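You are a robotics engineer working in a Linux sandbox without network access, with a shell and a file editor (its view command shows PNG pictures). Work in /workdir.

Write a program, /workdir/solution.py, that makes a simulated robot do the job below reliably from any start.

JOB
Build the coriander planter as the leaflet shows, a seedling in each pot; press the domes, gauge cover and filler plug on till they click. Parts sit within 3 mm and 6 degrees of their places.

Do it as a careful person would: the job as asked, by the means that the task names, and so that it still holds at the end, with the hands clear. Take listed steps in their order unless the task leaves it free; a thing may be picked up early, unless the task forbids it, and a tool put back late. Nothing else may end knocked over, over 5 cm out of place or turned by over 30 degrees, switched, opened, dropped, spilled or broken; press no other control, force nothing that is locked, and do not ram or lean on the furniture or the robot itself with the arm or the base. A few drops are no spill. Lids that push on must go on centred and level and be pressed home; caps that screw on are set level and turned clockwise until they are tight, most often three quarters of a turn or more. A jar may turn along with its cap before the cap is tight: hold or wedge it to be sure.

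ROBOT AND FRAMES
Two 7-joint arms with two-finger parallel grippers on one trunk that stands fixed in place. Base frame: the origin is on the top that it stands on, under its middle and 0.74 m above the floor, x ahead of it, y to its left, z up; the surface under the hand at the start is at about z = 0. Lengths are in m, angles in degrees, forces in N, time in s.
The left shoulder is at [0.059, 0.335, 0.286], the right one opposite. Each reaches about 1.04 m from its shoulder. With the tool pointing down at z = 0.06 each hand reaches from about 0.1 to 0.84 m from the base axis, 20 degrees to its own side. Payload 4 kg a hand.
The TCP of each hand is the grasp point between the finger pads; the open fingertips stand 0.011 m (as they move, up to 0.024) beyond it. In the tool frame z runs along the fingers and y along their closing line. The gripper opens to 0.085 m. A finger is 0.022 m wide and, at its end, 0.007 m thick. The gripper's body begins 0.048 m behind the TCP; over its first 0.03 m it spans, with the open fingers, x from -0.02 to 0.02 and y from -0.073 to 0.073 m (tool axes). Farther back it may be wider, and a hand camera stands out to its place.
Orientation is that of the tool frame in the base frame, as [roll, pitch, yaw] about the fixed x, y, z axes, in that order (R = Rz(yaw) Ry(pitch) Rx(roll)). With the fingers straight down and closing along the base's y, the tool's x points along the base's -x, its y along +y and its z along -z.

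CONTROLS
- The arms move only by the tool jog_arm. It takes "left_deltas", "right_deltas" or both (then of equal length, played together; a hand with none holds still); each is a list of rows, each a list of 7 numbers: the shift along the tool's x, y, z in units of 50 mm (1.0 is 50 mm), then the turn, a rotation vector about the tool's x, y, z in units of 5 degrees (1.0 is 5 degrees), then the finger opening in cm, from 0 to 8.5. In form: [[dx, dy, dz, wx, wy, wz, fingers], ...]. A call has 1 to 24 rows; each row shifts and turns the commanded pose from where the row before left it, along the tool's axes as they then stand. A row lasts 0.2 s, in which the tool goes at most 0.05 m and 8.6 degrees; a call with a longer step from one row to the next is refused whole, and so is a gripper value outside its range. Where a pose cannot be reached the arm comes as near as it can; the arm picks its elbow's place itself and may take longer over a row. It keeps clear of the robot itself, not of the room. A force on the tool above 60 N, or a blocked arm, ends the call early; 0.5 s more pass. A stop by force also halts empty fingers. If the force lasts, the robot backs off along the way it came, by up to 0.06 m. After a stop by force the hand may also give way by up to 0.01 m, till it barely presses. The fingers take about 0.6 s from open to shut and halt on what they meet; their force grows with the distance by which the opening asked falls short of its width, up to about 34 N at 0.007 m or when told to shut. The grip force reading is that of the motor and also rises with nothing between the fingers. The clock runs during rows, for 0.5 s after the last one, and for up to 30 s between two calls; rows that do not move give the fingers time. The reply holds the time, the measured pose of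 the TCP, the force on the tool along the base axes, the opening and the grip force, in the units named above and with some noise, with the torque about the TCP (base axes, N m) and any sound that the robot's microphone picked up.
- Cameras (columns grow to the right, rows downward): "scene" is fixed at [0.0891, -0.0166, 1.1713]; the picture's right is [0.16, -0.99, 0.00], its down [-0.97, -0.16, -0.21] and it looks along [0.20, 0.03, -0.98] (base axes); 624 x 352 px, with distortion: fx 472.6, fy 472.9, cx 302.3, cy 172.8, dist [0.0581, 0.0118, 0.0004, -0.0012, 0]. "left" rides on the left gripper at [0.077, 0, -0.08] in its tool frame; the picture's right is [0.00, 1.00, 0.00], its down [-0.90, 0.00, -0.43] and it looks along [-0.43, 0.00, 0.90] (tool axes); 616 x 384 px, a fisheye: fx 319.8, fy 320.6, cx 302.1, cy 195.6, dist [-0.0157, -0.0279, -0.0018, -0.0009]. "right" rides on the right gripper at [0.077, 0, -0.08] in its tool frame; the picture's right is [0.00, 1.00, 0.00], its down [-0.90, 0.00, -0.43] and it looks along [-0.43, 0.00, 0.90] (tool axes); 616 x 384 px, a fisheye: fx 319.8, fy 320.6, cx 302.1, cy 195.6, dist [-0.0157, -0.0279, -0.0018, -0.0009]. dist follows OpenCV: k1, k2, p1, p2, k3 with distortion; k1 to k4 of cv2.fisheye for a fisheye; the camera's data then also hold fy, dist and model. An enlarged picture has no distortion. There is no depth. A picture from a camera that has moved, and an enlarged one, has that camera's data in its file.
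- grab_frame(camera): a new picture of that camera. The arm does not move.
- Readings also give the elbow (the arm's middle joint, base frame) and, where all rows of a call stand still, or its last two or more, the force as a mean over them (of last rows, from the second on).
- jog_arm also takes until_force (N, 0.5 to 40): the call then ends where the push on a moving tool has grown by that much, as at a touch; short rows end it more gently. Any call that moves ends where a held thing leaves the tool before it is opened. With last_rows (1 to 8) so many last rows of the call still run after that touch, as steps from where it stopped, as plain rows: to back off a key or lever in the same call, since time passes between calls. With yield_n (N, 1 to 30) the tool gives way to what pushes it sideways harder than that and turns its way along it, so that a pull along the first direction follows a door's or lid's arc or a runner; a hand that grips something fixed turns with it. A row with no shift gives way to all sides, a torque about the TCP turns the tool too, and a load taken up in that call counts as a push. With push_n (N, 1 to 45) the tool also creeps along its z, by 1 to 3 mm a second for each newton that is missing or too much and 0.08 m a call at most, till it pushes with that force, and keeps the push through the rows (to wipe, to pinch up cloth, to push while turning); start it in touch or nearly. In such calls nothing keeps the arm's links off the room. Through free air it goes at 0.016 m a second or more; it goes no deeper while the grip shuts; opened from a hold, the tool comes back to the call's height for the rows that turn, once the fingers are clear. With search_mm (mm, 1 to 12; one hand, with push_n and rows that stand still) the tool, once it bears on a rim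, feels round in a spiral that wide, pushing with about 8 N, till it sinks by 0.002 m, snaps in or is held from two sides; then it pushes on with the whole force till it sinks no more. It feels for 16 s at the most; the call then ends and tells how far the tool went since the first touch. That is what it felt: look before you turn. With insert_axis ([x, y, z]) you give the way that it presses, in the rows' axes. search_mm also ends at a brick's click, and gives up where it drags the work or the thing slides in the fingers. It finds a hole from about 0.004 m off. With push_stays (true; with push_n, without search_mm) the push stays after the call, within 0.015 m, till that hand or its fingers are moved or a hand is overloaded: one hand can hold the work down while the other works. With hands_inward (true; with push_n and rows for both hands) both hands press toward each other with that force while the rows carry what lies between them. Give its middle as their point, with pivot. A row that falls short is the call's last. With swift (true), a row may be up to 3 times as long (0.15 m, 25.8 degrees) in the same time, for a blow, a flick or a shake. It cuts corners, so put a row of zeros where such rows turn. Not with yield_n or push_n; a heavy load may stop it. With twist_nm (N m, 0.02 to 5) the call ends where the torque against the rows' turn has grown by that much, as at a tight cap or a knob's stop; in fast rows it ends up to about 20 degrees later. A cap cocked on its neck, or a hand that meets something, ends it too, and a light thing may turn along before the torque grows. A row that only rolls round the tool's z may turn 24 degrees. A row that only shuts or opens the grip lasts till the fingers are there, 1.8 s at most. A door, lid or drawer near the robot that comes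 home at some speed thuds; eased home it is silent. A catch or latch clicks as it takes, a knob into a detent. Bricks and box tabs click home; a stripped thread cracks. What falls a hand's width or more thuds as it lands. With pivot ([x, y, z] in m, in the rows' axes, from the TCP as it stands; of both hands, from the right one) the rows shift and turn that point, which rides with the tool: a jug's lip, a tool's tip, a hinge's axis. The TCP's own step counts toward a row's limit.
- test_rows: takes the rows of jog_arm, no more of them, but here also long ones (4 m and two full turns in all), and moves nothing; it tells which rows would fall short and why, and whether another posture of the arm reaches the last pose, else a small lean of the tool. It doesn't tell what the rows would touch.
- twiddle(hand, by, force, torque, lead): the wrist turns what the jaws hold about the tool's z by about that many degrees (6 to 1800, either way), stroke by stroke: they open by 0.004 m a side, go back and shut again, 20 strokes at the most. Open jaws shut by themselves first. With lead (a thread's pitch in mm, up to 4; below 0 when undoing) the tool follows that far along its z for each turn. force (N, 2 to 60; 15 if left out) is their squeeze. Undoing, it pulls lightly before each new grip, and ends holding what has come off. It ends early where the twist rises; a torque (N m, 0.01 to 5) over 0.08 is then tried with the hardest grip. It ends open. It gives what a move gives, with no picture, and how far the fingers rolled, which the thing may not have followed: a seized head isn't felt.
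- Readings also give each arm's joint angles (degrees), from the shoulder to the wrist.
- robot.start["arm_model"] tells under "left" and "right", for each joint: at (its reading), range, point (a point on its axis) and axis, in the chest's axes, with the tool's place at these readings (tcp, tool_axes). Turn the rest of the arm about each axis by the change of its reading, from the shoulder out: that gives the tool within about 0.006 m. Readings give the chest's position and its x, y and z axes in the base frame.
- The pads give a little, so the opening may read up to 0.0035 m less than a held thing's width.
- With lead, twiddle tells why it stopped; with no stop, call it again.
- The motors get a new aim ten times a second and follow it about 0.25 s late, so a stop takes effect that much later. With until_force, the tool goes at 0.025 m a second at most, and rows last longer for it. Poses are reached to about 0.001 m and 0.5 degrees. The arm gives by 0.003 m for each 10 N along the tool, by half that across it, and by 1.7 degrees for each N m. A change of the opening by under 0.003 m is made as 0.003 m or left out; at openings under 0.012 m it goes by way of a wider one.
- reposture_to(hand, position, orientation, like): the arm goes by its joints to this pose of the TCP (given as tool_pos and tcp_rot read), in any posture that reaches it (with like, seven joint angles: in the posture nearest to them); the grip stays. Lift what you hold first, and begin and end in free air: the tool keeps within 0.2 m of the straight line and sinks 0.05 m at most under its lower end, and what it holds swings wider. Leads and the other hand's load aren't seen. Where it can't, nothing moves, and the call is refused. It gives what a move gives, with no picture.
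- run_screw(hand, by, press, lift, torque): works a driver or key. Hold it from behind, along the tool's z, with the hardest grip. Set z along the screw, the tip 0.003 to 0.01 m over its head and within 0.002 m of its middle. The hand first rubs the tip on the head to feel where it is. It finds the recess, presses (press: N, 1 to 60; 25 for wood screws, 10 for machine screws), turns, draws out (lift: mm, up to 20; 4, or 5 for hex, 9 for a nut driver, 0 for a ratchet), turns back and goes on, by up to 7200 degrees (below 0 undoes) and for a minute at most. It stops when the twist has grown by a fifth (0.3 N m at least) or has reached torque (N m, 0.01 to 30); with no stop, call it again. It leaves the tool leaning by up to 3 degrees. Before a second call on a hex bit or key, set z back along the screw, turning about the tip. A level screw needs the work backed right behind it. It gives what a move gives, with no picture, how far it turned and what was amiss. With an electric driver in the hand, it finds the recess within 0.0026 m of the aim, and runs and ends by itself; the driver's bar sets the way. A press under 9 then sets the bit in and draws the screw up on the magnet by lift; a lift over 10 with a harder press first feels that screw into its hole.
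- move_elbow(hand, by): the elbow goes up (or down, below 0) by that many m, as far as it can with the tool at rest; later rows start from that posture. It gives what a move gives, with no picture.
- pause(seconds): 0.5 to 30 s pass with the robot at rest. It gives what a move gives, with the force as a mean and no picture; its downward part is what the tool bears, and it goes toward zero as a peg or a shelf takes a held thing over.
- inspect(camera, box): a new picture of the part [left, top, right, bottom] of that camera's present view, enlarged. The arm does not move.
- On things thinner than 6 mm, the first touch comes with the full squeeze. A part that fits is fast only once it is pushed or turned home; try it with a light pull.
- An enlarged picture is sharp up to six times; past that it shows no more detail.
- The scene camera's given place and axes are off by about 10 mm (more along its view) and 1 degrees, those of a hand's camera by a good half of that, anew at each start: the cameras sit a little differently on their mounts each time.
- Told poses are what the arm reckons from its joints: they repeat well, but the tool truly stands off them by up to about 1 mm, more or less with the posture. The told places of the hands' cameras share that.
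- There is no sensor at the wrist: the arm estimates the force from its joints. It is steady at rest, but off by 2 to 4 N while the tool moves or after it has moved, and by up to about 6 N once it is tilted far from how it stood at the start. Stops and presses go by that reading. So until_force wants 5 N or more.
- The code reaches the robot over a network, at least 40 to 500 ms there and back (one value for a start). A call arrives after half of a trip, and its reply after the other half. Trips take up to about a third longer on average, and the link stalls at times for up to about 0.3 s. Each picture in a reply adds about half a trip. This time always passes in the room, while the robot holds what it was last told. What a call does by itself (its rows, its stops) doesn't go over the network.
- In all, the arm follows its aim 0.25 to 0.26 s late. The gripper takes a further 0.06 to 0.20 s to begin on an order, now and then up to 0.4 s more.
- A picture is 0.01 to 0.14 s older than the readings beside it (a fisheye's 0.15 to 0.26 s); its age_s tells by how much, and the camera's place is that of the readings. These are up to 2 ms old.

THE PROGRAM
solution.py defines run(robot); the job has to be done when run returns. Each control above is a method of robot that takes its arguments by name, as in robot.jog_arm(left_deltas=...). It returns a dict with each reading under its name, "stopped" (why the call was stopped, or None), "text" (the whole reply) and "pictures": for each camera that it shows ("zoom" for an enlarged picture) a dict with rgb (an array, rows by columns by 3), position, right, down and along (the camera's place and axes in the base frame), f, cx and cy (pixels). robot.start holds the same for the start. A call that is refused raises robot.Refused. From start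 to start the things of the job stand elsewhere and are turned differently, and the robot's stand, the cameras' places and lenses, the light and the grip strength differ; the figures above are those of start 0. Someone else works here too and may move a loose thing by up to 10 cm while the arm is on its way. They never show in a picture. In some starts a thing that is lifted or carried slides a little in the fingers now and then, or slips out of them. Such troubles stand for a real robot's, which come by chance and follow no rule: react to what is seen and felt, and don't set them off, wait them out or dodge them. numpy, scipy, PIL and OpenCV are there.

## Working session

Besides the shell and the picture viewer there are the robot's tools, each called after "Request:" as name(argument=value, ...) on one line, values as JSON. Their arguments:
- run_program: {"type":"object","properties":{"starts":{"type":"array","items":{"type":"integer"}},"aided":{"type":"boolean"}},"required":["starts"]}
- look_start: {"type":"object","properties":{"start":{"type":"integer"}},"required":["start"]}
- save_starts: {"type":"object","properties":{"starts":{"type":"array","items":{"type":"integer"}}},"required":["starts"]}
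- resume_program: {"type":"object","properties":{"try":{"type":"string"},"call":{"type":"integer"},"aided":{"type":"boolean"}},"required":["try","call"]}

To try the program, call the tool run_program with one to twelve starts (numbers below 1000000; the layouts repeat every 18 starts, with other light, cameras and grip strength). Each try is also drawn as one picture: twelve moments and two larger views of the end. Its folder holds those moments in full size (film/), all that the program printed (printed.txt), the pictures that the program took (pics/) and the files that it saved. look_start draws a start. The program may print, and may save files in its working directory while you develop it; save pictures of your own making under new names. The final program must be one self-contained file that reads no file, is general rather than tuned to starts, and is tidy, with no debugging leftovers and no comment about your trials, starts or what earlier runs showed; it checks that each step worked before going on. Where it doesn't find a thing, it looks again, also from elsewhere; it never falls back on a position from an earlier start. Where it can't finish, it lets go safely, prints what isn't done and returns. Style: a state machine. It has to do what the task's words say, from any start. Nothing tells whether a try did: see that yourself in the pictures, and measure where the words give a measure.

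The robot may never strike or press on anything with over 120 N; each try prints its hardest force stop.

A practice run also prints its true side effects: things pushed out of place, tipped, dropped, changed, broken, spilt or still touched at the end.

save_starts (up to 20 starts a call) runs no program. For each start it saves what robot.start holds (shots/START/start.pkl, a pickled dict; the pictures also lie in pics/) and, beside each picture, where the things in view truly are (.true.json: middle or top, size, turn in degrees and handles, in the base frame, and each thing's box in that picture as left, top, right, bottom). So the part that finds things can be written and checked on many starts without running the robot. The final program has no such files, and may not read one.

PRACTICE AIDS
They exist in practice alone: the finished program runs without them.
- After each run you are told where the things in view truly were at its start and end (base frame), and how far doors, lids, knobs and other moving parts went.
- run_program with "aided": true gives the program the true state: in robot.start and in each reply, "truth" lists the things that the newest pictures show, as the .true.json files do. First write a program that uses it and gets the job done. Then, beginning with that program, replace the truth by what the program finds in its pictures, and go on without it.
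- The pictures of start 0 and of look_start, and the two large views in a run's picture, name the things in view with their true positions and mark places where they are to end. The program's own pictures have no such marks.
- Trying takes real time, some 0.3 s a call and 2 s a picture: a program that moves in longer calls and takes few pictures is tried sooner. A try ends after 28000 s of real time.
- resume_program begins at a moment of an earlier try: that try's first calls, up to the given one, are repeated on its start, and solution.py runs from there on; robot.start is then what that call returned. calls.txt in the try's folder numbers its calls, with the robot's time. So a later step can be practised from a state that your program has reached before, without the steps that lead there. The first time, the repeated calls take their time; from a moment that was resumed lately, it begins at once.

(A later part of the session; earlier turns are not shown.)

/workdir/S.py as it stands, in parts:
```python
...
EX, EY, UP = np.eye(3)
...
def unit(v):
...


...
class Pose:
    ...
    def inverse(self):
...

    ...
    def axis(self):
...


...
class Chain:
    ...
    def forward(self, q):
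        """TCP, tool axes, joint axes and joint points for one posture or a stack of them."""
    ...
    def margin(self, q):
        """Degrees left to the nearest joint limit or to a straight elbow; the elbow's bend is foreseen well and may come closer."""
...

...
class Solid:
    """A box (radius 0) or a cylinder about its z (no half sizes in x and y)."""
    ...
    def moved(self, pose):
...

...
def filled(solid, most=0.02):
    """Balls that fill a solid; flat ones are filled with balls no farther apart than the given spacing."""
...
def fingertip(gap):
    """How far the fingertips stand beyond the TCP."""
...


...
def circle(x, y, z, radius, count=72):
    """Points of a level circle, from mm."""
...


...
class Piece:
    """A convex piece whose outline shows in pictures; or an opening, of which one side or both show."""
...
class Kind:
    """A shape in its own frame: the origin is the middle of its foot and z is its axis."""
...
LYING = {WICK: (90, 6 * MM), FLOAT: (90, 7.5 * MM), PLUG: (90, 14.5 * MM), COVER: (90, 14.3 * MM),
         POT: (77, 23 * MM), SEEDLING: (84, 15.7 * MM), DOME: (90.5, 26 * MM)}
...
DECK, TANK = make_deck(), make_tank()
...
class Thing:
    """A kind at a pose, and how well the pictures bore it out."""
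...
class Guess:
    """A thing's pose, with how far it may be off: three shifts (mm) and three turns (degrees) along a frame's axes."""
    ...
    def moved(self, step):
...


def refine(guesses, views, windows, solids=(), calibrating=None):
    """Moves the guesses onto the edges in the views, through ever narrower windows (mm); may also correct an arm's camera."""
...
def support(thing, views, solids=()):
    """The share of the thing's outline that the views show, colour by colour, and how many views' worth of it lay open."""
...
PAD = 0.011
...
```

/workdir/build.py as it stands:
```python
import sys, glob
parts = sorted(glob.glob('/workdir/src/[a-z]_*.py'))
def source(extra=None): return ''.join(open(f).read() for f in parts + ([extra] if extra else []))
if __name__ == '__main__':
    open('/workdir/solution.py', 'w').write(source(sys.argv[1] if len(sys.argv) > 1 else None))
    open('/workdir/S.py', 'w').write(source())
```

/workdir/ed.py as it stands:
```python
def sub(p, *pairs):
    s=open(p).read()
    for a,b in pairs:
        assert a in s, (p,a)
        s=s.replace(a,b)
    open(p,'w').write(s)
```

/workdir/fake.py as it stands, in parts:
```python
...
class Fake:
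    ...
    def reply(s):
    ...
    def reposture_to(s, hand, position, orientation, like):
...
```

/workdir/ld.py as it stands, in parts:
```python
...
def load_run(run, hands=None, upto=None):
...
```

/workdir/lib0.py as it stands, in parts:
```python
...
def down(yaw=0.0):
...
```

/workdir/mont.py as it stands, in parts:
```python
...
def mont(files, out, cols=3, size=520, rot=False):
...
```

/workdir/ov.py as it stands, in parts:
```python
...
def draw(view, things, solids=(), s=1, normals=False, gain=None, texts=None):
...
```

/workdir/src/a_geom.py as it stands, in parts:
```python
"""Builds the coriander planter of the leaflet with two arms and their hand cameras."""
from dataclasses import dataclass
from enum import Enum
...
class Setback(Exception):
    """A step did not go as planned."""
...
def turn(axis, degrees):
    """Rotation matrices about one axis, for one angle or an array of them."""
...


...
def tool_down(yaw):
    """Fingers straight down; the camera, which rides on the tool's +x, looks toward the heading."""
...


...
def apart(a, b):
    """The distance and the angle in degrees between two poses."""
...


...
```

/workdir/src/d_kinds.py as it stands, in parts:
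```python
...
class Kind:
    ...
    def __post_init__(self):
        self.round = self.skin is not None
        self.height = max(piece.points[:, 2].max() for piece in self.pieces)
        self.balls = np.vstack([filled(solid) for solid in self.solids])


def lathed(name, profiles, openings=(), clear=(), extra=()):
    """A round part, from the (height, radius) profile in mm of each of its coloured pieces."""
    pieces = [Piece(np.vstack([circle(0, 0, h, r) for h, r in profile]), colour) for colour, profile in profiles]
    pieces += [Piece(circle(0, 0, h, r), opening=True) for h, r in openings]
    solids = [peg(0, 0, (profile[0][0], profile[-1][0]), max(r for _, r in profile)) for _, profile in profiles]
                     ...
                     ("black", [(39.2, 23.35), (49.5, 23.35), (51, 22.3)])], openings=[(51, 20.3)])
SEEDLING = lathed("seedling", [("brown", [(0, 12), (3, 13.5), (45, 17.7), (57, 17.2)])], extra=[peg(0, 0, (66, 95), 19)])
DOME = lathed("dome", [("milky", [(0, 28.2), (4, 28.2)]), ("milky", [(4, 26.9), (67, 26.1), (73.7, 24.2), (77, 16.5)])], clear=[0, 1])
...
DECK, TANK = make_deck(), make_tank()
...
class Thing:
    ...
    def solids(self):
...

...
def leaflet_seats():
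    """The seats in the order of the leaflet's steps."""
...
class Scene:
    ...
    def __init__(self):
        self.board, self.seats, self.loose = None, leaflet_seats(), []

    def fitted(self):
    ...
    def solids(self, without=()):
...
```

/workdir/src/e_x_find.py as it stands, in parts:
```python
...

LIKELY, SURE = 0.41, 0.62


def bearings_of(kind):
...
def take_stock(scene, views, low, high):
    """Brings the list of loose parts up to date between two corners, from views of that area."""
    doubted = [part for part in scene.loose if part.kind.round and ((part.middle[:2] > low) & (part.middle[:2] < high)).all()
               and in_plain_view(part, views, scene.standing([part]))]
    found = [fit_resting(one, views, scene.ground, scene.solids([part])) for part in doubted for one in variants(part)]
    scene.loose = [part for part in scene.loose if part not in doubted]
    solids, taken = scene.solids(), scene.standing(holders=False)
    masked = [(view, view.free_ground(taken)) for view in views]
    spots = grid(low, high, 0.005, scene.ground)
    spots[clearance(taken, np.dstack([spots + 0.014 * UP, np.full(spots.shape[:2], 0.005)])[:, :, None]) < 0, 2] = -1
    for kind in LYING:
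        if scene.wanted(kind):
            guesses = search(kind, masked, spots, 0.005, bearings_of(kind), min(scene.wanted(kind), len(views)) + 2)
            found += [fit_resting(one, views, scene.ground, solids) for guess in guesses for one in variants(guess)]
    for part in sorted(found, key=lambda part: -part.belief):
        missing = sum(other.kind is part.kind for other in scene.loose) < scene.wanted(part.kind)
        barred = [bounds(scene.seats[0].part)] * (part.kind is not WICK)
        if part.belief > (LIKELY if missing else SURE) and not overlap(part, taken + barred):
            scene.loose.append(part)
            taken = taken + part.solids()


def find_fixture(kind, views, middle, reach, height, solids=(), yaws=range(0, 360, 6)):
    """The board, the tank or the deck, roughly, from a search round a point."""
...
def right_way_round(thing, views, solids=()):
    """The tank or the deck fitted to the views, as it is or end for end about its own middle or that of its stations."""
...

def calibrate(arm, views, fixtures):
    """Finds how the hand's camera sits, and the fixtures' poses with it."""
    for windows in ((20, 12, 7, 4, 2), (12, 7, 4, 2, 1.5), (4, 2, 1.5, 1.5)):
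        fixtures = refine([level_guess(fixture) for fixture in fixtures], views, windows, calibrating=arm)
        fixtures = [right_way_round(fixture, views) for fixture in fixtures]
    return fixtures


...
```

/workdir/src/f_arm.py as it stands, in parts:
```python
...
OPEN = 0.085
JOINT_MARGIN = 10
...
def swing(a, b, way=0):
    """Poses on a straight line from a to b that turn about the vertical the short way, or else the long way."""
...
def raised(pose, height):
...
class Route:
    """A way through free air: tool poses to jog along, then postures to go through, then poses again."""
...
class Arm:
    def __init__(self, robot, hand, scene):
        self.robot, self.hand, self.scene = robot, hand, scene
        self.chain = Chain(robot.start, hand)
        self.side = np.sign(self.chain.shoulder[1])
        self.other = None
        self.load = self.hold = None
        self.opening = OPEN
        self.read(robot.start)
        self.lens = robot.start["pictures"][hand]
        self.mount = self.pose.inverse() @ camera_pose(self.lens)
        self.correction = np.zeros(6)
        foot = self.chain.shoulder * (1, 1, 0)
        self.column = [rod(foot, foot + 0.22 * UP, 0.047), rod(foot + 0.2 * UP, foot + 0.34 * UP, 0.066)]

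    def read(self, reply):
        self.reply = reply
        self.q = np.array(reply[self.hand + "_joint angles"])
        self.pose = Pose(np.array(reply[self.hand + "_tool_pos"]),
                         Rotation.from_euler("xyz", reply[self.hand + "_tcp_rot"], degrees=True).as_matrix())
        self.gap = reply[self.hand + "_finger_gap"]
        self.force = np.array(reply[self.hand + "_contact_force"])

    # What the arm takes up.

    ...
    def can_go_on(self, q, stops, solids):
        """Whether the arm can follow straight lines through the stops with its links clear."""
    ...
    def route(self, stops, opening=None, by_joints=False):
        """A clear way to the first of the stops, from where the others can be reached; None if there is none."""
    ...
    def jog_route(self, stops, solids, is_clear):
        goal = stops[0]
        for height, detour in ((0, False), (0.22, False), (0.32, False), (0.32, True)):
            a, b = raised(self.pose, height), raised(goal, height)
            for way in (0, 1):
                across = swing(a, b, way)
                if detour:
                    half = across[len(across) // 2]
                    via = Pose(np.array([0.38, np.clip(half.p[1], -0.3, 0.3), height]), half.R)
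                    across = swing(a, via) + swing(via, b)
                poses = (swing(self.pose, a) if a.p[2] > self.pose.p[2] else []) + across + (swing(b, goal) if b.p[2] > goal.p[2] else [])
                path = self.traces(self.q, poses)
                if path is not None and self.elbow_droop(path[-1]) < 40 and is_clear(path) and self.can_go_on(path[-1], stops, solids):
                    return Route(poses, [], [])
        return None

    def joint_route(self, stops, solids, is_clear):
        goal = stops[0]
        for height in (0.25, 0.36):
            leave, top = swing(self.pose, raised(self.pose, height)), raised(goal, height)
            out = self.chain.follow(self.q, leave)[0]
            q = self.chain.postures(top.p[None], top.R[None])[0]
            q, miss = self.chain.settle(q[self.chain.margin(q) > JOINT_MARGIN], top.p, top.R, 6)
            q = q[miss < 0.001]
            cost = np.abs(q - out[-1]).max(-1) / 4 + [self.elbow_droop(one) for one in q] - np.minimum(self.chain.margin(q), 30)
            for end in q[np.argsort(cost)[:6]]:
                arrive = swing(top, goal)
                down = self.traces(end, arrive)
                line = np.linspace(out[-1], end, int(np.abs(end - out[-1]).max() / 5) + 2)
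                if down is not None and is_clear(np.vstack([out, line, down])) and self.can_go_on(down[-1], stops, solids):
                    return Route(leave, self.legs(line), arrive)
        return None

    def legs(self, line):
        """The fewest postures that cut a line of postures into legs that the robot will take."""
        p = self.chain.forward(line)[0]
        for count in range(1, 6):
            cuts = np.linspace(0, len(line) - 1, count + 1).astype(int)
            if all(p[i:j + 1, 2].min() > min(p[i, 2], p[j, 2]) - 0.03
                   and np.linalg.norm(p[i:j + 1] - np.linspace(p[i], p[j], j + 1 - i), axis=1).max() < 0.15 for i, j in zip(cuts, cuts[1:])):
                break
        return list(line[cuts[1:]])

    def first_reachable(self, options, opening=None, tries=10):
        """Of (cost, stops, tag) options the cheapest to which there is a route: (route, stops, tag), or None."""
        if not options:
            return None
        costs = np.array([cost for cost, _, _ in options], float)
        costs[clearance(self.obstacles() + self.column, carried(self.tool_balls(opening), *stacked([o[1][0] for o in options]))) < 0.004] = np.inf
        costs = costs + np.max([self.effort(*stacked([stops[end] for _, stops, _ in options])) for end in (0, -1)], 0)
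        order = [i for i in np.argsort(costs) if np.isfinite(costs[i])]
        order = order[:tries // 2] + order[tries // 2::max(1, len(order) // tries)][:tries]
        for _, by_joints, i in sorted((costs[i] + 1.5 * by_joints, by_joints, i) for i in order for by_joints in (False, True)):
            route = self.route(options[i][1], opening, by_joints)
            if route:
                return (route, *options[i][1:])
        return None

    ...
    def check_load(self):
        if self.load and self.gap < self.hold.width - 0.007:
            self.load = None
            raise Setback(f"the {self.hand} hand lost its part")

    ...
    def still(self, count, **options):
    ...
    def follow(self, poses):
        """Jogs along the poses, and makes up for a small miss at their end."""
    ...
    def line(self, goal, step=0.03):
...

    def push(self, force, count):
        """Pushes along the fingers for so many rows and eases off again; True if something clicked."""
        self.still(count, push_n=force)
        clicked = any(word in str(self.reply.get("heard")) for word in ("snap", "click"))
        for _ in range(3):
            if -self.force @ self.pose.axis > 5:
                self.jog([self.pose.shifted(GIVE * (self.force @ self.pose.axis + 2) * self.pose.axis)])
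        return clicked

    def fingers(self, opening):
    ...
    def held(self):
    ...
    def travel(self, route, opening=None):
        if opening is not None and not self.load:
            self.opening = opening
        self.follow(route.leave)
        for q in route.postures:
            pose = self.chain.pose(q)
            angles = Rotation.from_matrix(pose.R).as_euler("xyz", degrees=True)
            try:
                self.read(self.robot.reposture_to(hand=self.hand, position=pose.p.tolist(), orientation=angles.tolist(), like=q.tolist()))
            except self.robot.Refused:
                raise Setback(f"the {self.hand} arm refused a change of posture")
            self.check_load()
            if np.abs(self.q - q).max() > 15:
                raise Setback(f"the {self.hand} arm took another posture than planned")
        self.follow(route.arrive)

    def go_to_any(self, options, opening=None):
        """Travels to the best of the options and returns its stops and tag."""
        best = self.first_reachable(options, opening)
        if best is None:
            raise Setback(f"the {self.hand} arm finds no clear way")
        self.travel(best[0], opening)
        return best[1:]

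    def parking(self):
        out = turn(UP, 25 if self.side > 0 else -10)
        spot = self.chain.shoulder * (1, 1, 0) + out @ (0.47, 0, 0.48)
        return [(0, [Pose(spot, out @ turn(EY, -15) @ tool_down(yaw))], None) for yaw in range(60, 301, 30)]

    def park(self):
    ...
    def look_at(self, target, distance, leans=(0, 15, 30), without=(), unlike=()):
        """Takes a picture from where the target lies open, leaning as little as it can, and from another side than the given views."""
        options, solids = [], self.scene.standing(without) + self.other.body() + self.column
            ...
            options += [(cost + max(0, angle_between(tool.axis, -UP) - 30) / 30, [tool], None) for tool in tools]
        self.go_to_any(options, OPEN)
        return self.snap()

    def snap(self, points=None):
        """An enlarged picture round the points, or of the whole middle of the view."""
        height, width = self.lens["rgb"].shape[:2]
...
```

```bash
cd /workdir && export OMP_NUM_THREADS=1 OPENBLAS_NUM_THREADS=1; python3 build.py x_debug.py; cat > t15.py <<'EOF'
from ld import *
import sys, copy
KINDS={k.name:k for k in list(LYING)+[DECK]}
def squeezed(kind, ry, ring):
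    pieces=[Piece(p.points*(1,ry,1),p.colour,p.opening,p.side) for p in kind.pieces+([Piece(circle(0,0,*ring),opening=True)] if ring else [])]
    return Kind(kind.name,pieces,kind.solids,[Solid(s.pose,s.half,s.radius*ry) for s in kind.opaque],kind.skin)
name=sys.argv[1]; ims=[]
for run in sys.argv[2:]:
    job,arms,views=load_run(run)
    first=None
    for i,v in enumerate(views):
        m=v.meta
        if not m['load']: first=None
        if m['load'] and m['load'][0]==name and v.f>800:
            v.arm.correction=m['cor']; tool=Pose(*m['pose']); kind=KINDS[name]
            load=Pose(*m['load'][1:])
            if first is not None or load.axis[2]>-0.99: continue
            first=load
            ax=load.axis; x=unit(np.cross(EY,ax)); load=Pose(load.p,np.stack([x,np.cross(ax,x),ax],1))
            pads = tool @ Pose(UP * (fingertip(m['gap']) - PAD), np.eye(3))
            out=[]
            for ry,ring in ((1,None),(.96,None),(.96,(57,17.2)),(.96,(55,17.7)),(.96,(53,17.7))):
                t=Thing(squeezed(kind,ry,ring),tool@load)
                if ring==(55,17.7) and len(ims)<6: ims.append(draw(v,[t]))
                f,=refine([Guess(t,pads,(3,.7,2,.7,4,.7))],[v],(5,3,2,1.2,.8))
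                l=tool.inverse()@f.pose
                out.append(f"{support(f,[v])[0]:.2f} x{(l.p-load.p)[0]*1000:.1f} z{(l.p-load.p)[2]*1000:.1f} p{np.degrees(l.axis[0]-load.axis[0]):.1f}")
            print(run[-2:],m['call'],f"gap {m['gap']*1000:.1f}",' | '.join(out))
mont(ims,'tmp/a.jpg',3,520)
EOF
timeout 500 python3 t15.py seedling 014_start19 014_start22 014_start24 014_start25
```

```text
19 269 gap 33.5 0.66 x-0.3 z-0.0 p-0.6 | 0.80 x1.0 z0.7 p-0.4 | 0.82 x0.8 z1.2 p-0.1 | 0.82 x1.6 z-0.3 p-1.5 | 0.82 x1.9 z-0.6 p-2.8
19 291 gap 33.5 0.70 x-1.4 z0.0 p-0.6 | 0.81 x-0.2 z0.2 p0.0 | 0.84 x-0.2 z0.3 p0.1 | 0.81 x0.5 z-0.8 p-1.4 | 0.78 x0.7 z-1.0 p-2.7
19 313 gap 33.3 0.51 x-1.1 z-0.1 p-0.6 | 0.59 x0.1 z0.5 p-0.3 | 0.68 x-0.0 z0.8 p-0.1 | 0.68 x0.7 z-0.5 p-1.5 | 0.42 x0.1 z0.5 p-0.1
19 335 gap 32.8 0.68 x-0.6 z-0.1 p-0.8 | 0.71 x0.6 z0.5 p-0.5 | 0.75 x0.4 z0.9 p-0.2 | 0.77 x1.1 z-0.4 p-1.6 | 0.77 x1.5 z-0.8 p-2.8
19 357 gap 32.8 0.70 x-1.8 z-0.2 p-0.7 | 0.80 x-0.6 z0.3 p-0.4 | 0.85 x-0.7 z0.6 p-0.1 | 0.85 x0.0 z-0.7 p-1.6 | 0.57 x-0.7 z0.5 p-0.1
22 292 gap 33.5 0.50 x-0.6 z0.0 p-0.8 | 0.56 x0.6 z0.7 p-0.6 | 0.64 x0.2 z1.5 p-0.0 | 0.66 x1.1 z-0.3 p-1.4 | 0.63 x1.5 z-0.8 p-2.7
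22 314 gap 33.2 0.51 x-0.1 z0.1 p-1.0 | 0.63 x1.1 z1.0 p-0.9 | 0.70 x0.6 z1.8 p-0.0 | 0.71 x1.5 z0.2 p-1.4 | 0.70 x2.1 z-0.5 p-2.6
22 336 gap 33.5 0.52 x-0.9 z0.0 p-0.4 | 0.56 x0.3 z0.4 p0.1 | 0.67 x0.0 z1.0 p0.4 | 0.66 x0.9 z-0.6 p-1.0 | 0.67 x1.2 z-0.8 p-2.3
24 254 gap 33.5 0.50 x-0.9 z-0.1 p-0.8 | 0.56 x0.4 z0.7 p-0.6 | 0.68 x0.1 z1.1 p-0.1 | 0.64 x1.0 z-0.3 p-1.6 | 0.65 x1.4 z-0.8 p-2.9
24 278 gap 33.1 0.69 x-1.8 z-0.2 p-0.3 | 0.93 x-0.4 z1.1 p-0.6 | 0.90 x-0.9 z1.8 p0.4 | 0.93 x0.0 z0.3 p-1.1 | 0.93 x0.6 z-0.5 p-2.4
24 298 gap 33.5 0.73 x-1.9 z-0.2 p-0.5 | 0.91 x-0.6 z0.9 p-0.4 | 0.90 x-0.9 z1.5 p0.2 | 0.93 x0.0 z-0.3 p-1.2 | 0.90 x0.6 z-0.8 p-2.6
24 318 gap 33.5 0.73 x-0.8 z-0.1 p-0.7 | 0.93 x0.5 z0.8 p-0.5 | 0.90 x0.1 z1.4 p0.0 | 0.93 x1.0 z-0.2 p-1.4 | 0.93 x1.4 z-0.7 p-2.6
25 247 gap 33.7 0.51 x0.7 z0.1 p-1.1 | 0.61 x1.9 z0.4 p-0.5 | 0.66 x1.7 z0.9 p-0.2 | 0.66 x2.5 z-0.4 p-1.7 | 0.72 x2.9 z-0.8 p-3.1
25 271 gap 33.2 0.76 x-0.4 z0.0 p-0.9 | 0.93 x0.8 z0.4 p-0.3 | 0.85 x0.6 z0.6 p-0.1 | 0.93 x1.3 z-0.5 p-1.7 | 0.88 x1.7 z-0.8 p-3.1
25 291 gap 33.2 0.73 x-1.8 z-0.2 p-0.4 | 0.93 x-0.6 z0.8 p-0.0 | 0.88 x-0.8 z1.1 p0.4 | 0.91 x-0.0 z-0.2 p-1.1 | 0.93 x0.4 z-0.8 p-2.4
25 311 gap 33.7 0.77 x0.3 z0.1 p-0.9 | 0.93 x1.4 z0.4 p-0.3 | 0.90 x1.3 z0.6 p-0.2 | 0.86 x2.1 z-0.6 p-1.7 | 0.88 x2.4 z-0.7 p-3.2
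25 331 gap 33.2 0.73 x-1.6 z0.0 p-0.1 | 0.93 x-0.4 z0.8 p0.2 | 0.90 x-0.7 z1.5 p0.7 | 0.93 x0.2 z-0.2 p-0.6 | 0.93 x0.6 z-0.7 p-1.9
25 349 gap 33.7 0.51 x0.5 z0.1 p-1.1 | 0.64 x1.7 z0.6 p-0.5 | 0.69 x1.4 z1.2 p-0.1 | 0.67 x2.2 z-0.2 p-1.5 | 0.71 x2.5 z-0.6 p-2.8
```

View /workdir/tmp/a.jpg

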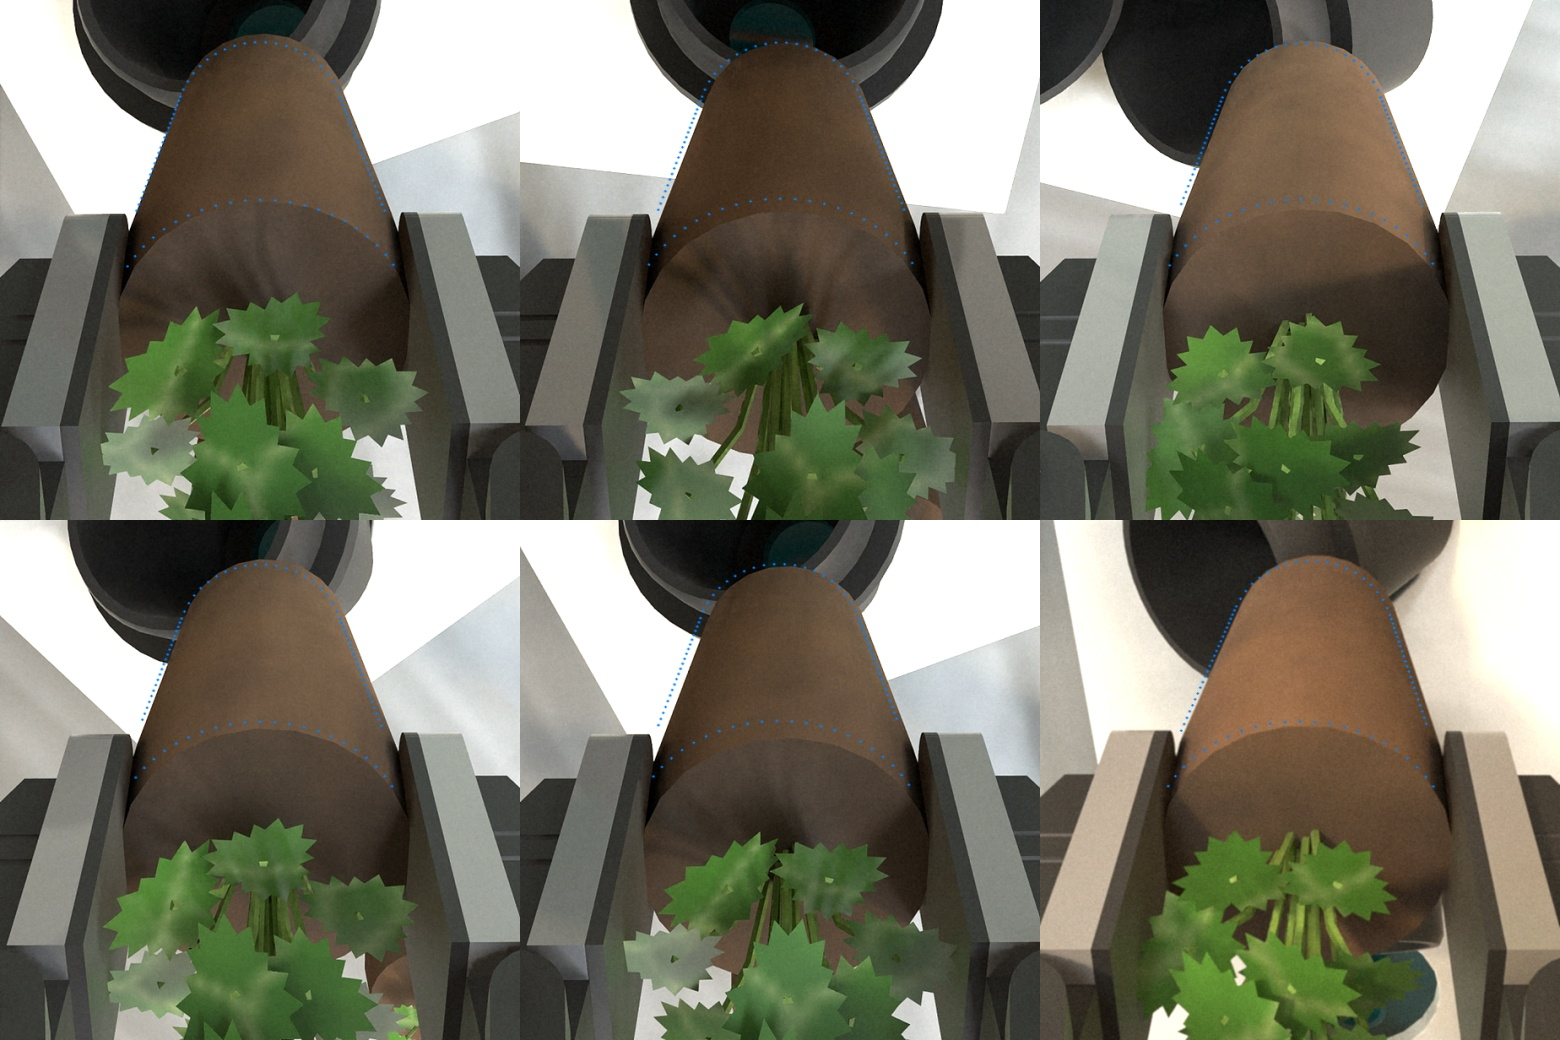

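```bash
cd /workdir && cp -r src src_old2 && python3 - <<'EOF'
from ed import sub
sub('src/d_kinds.py',
("""        self.balls = np.vstack([filled(solid) for solid in self.solids])
""","""        self.balls = np.vstack([filled(solid) for solid in self.solids])

    def squeezed(self, ratio):
        \"\"\"The shape as it looks in a grip that narrows it along its y.\"\"\"
        pieces = [replace(piece, points=piece.points * (1, ratio, 1)) for piece in self.pieces]
        return replace(self, pieces=pieces, opaque=[replace(solid, radius=solid.radius * ratio) for solid in self.opaque])
"""),
("""SEEDLING = lathed("seedling", [("brown", [(0, 12), (3, 13.5), (45, 17.7), (57, 17.2)])], extra=[peg(0, 0, (66, 95), 19)])""",
 """SEEDLING = lathed("seedling", [("brown", [(0, 12), (3, 13.5), (45, 17.7), (56.5, 17.3)])], openings=[(56.5, 17.3)],
                  extra=[peg(0, 0, (66, 95), 19)])"""),
("        self.board, self.seats, self.loose = None, leaflet_seats(), []\n","        self.board, self.seats, self.loose, self.mirages = None, leaflet_seats(), [], []\n"),
)
sub('src/a_geom.py',("from dataclasses import dataclass","from dataclasses import dataclass, replace"))
sub('src/e_x_find.py',
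("""    for part in sorted(found, key=lambda part: -part.belief):
""","""    for part in found:
        part.belief -= 0.12 * sum(other.kind is part.kind and np.linalg.norm(other.middle - part.middle) < 0.015 for other in scene.mirages)
    for part in sorted(found, key=lambda part: -part.belief):
"""),
("""def calibrate(arm, views, fixtures):""","""def find_again(thing, views, solids):
    \"\"\"The tank or the deck fitted to the views, also if it has been moved.\"\"\"
    fit = right_way_round(thing, views, solids)
    if fit.belief < CLEAR[thing.kind]:
        fit = right_way_round(find_fixture(thing.kind, views, thing.middle, 0.14, thing.pose.p[2], solids), views, solids)
    if fit.belief < CLEAR[thing.kind]:
        raise Setback(f"the {thing.kind.name} is not seen clearly")
    return fit


def calibrate(arm, views, fixtures):"""),
("LIKELY, SURE = 0.41, 0.62\n","LIKELY, SURE = 0.41, 0.62\nCLEAR = {TANK: 0.3, DECK: 0.45}\n"),
)
sub('src/f_arm.py',
("        self.opening = OPEN\n        self.read(robot.start)","        self.opening, self.clicked, self.shunned = OPEN, False, []\n        self.read(robot.start)"),
("""        self.force = np.array(reply[self.hand + "_contact_force"])
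""","""        self.force = np.array(reply[self.hand + "_contact_force"])
        self.clicked |= any(word in str(reply.get("heard")) for word in ("snap", "click"))
"""),
("((0, False), (0.22, False), (0.32, False), (0.32, True))","((0, False), (0.16, False), (0.23, False), (0.32, False), (0.32, True))"),
("""        for height in (0.25, 0.36):
            leave, top = swing(self.pose, raised(self.pose, height)), raised(goal, height)
            out = self.chain.follow(self.q, leave)[0]
""","""        for lift, height in ((0.25, 0.25), (0.36, 0.36), (0, 0.3)):
            leave, top = swing(self.pose, raised(self.pose, lift)), raised(goal, height)
            out, smooth = self.chain.follow(self.q, leave)
            if not smooth or self.chain.margin(out).min() < min(JOINT_MARGIN / 2, self.chain.margin(self.q) - 0.5):
                continue
"""),
("""                line = np.linspace(out[-1], end, int(np.abs(end - out[-1]).max() / 5) + 2)
                if down is not None and is_clear(np.vstack([out, line, down])) and self.can_go_on(down[-1], stops, solids):
                    return Route(leave, self.legs(line), arrive)
        return None

    def legs(self, line):
        \"\"\"The fewest postures that cut a line of postures into legs that the robot will take.\"\"\"
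        p = self.chain.forward(line)[0]
        for count in range(1, 6):
            cuts = np.linspace(0, len(line) - 1, count + 1).astype(int)
            if all(p[i:j + 1, 2].min() > min(p[i, 2], p[j, 2]) - 0.03
                   and np.linalg.norm(p[i:j + 1] - np.linspace(p[i], p[j], j + 1 - i), axis=1).max() < 0.15 for i, j in zip(cuts, cuts[1:])):
                break
        return list(line[cuts[1:]])
""","""                line = np.linspace(out[-1], end, int(np.abs(end - out[-1]).max() / 5) + 2)
                if down is not None and is_clear(np.vstack([out, line, down])) and self.can_go_on(down[-1], stops, solids):
                    return Route(leave, self.legs(line), arrive)
        return None

    def legs(self, line):
        \"\"\"The fewest postures that cut a line of postures into legs on which the tool keeps near a straight line.\"\"\"
        p = self.chain.forward(line)[0]
        for count in range(1, 6):
            cuts = np.linspace(0, len(line) - 1, count + 1).astype(int)
            if all(p[i:j + 1, 2].min() > min(p[i, 2], p[j, 2]) - 0.02
                   and np.linalg.norm(p[i:j + 1] - np.linspace(p[i], p[j], j + 1 - i), axis=1).max() < 0.15 for i, j in zip(cuts, cuts[1:])):
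                break
        return list(line[cuts[1:]])

    def misgivings(self, tool):
        \"\"\"A cost for going again where the arm has already failed.\"\"\"
        return sum(2 for other in self.shunned if np.less(apart(tool, other), (0.035, 28)).all())
"""),
("""        costs = np.array([cost for cost, _, _ in options], float)
""","""        costs = np.array([cost + self.misgivings(stops[0]) for cost, stops, _ in options], float)
"""),
("self.gap < self.hold.width - 0.007:","self.gap < 0.6 * self.hold.width:"),
("""        \"\"\"Pushes along the fingers for so many rows and eases off again; True if something clicked.\"\"\"
        self.still(count, push_n=force)
        clicked = any(word in str(self.reply.get("heard")) for word in ("snap", "click"))
""","""        \"\"\"Pushes along the fingers for so many rows and eases off again.\"\"\"
        self.still(count, push_n=force, **options)
"""),
("def push(self, force, count):","def push(self, force, count, **options):"),
("        return clicked\n",""),
("""        for q in route.postures:
            pose = self.chain.pose(q)
            angles = Rotation.from_matrix(pose.R).as_euler("xyz", degrees=True)
            try:
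                self.read(self.robot.reposture_to(hand=self.hand, position=pose.p.tolist(), orientation=angles.tolist(), like=q.tolist()))
            except self.robot.Refused:
                raise Setback(f"the {self.hand} arm refused a change of posture")
            self.check_load()
            if np.abs(self.q - q).max() > 15:
                raise Setback(f"the {self.hand} arm took another posture than planned")
        self.follow(route.arrive)
""","""        for q in route.postures:
            self.take_posture(q)
        self.follow(route.arrive)

    def take_posture(self, q, halvings=3):
        \"\"\"Goes by the joints to a posture; in shorter legs where the robot will not do it in one.\"\"\"
        pose = self.chain.pose(q)
        angles = Rotation.from_matrix(pose.R).as_euler("xyz", degrees=True)
        try:
            self.read(self.robot.reposture_to(hand=self.hand, position=pose.p.tolist(), orientation=angles.tolist(), like=q.tolist()))
        except self.robot.Refused:
            if not halvings:
                raise Setback(f"the {self.hand} arm refused a change of posture")
            for part_way in ((self.q + q) / 2, q):
                self.take_posture(part_way, halvings - 1)
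        self.check_load()
        if np.abs(self.q - q).max() > 15:
            raise Setback(f"the {self.hand} arm took another posture than planned")
"""),
("""        self.travel(best[0], opening)
        return best[1:]
""","""        route, stops, tag = best
        self.shunned.append(stops[0])
        self.travel(route, opening)
        self.shunned.pop()
        return stops, tag
"""),
("""        spot = self.chain.shoulder * (1, 1, 0) + out @ (0.47, 0, 0.48)
        return [(0, [Pose(spot, out @ turn(EY, -15) @ tool_down(yaw))], None) for yaw in range(60, 301, 30)]
""","""        spot = self.chain.shoulder * (1, 1, 0) + out @ (0.5, 0, 0.74)
        return [(0, [Pose(spot, out @ turn(EY, -60) @ tool_down(yaw))], None) for yaw in range(60, 301, 30)]
"""),
("""        self.go_to_any(options, OPEN)
        return self.snap()
""","""        self.go_to_any(options, OPEN)
        view = self.snap()
        view.blockers += self.held().solids() if self.load else []
        return view
"""),
)
EOF
grep -n "" t11.py | head -40
```

```text
1:from t6 import *
2:for run in sys.argv[1:]:
3:    scene, arms, views, robot = load(run)
4:    cor, poses = pickle.load(open(f'tmp/{run}_cal.pkl','rb'))
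5:    for h in arms: arms[h].correction = cor[h]
6:    b,t,d = [Thing(k,Pose((l[0]+r[0])/2,l[1])) for k,l,r in zip((BOARD,TANK,DECK),poses['left'],poses['right'])]
7:    t.pose = Pose(b.pose.p+(-0.07,0,0.012), turn(UP,-90))
8:    scene.board, scene.seats[0].part, scene.loose = b,t,[d]
9:    if len(views)>8: views = views[:4]+views[7:11]
10:    t0=time.time(); take_stock(scene, views, *[b.pose.apply((*c,0))[:2] for c in TABLE_TOP])
11:    L=int(run.split('start')[1])%18; T = truth(L); txt=[]
12:    for k in LYING:
13:        own=[th for th in scene.loose if th.kind is k]; txt.append(k.name.split()[-1][:4]+('!' if len(own)!=scene.wanted(k) else ''))
14:        for th in own:
15:            ds=[np.linalg.norm((np.array(o['centre'])-(th.middle+(0.019*th.pose.axis if k is SEEDLING else 0)))) for o in T if NAME.get(o['name']) is k]
16:            txt.append(f"{th.belief*100:.0f}{'L' if is_lying(th) else 'U' if th.pose.axis[2]>0 else 'I'}"+('' if ds and min(ds)<0.005 else '?'))
17:    print(L, f'{time.time()-t0:.0f}s', ' '.join(txt), flush=True)
18:    pickle.dump(dict(board=(b.pose.p,b.pose.R),fitted=[(t.pose.p,t.pose.R)],loose=[(t.kind.name,t.pose.p,t.pose.R,t.belief) for t in scene.loose]),open(f'scenes/{L}.pkl','wb'))
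19:    mont([draw(v,scene.loose[1:],[],texts=[f'{t.belief:.2f}' for t in scene.loose[1:]]) for v in views],f'tmp/{run}.png',4,500)
```

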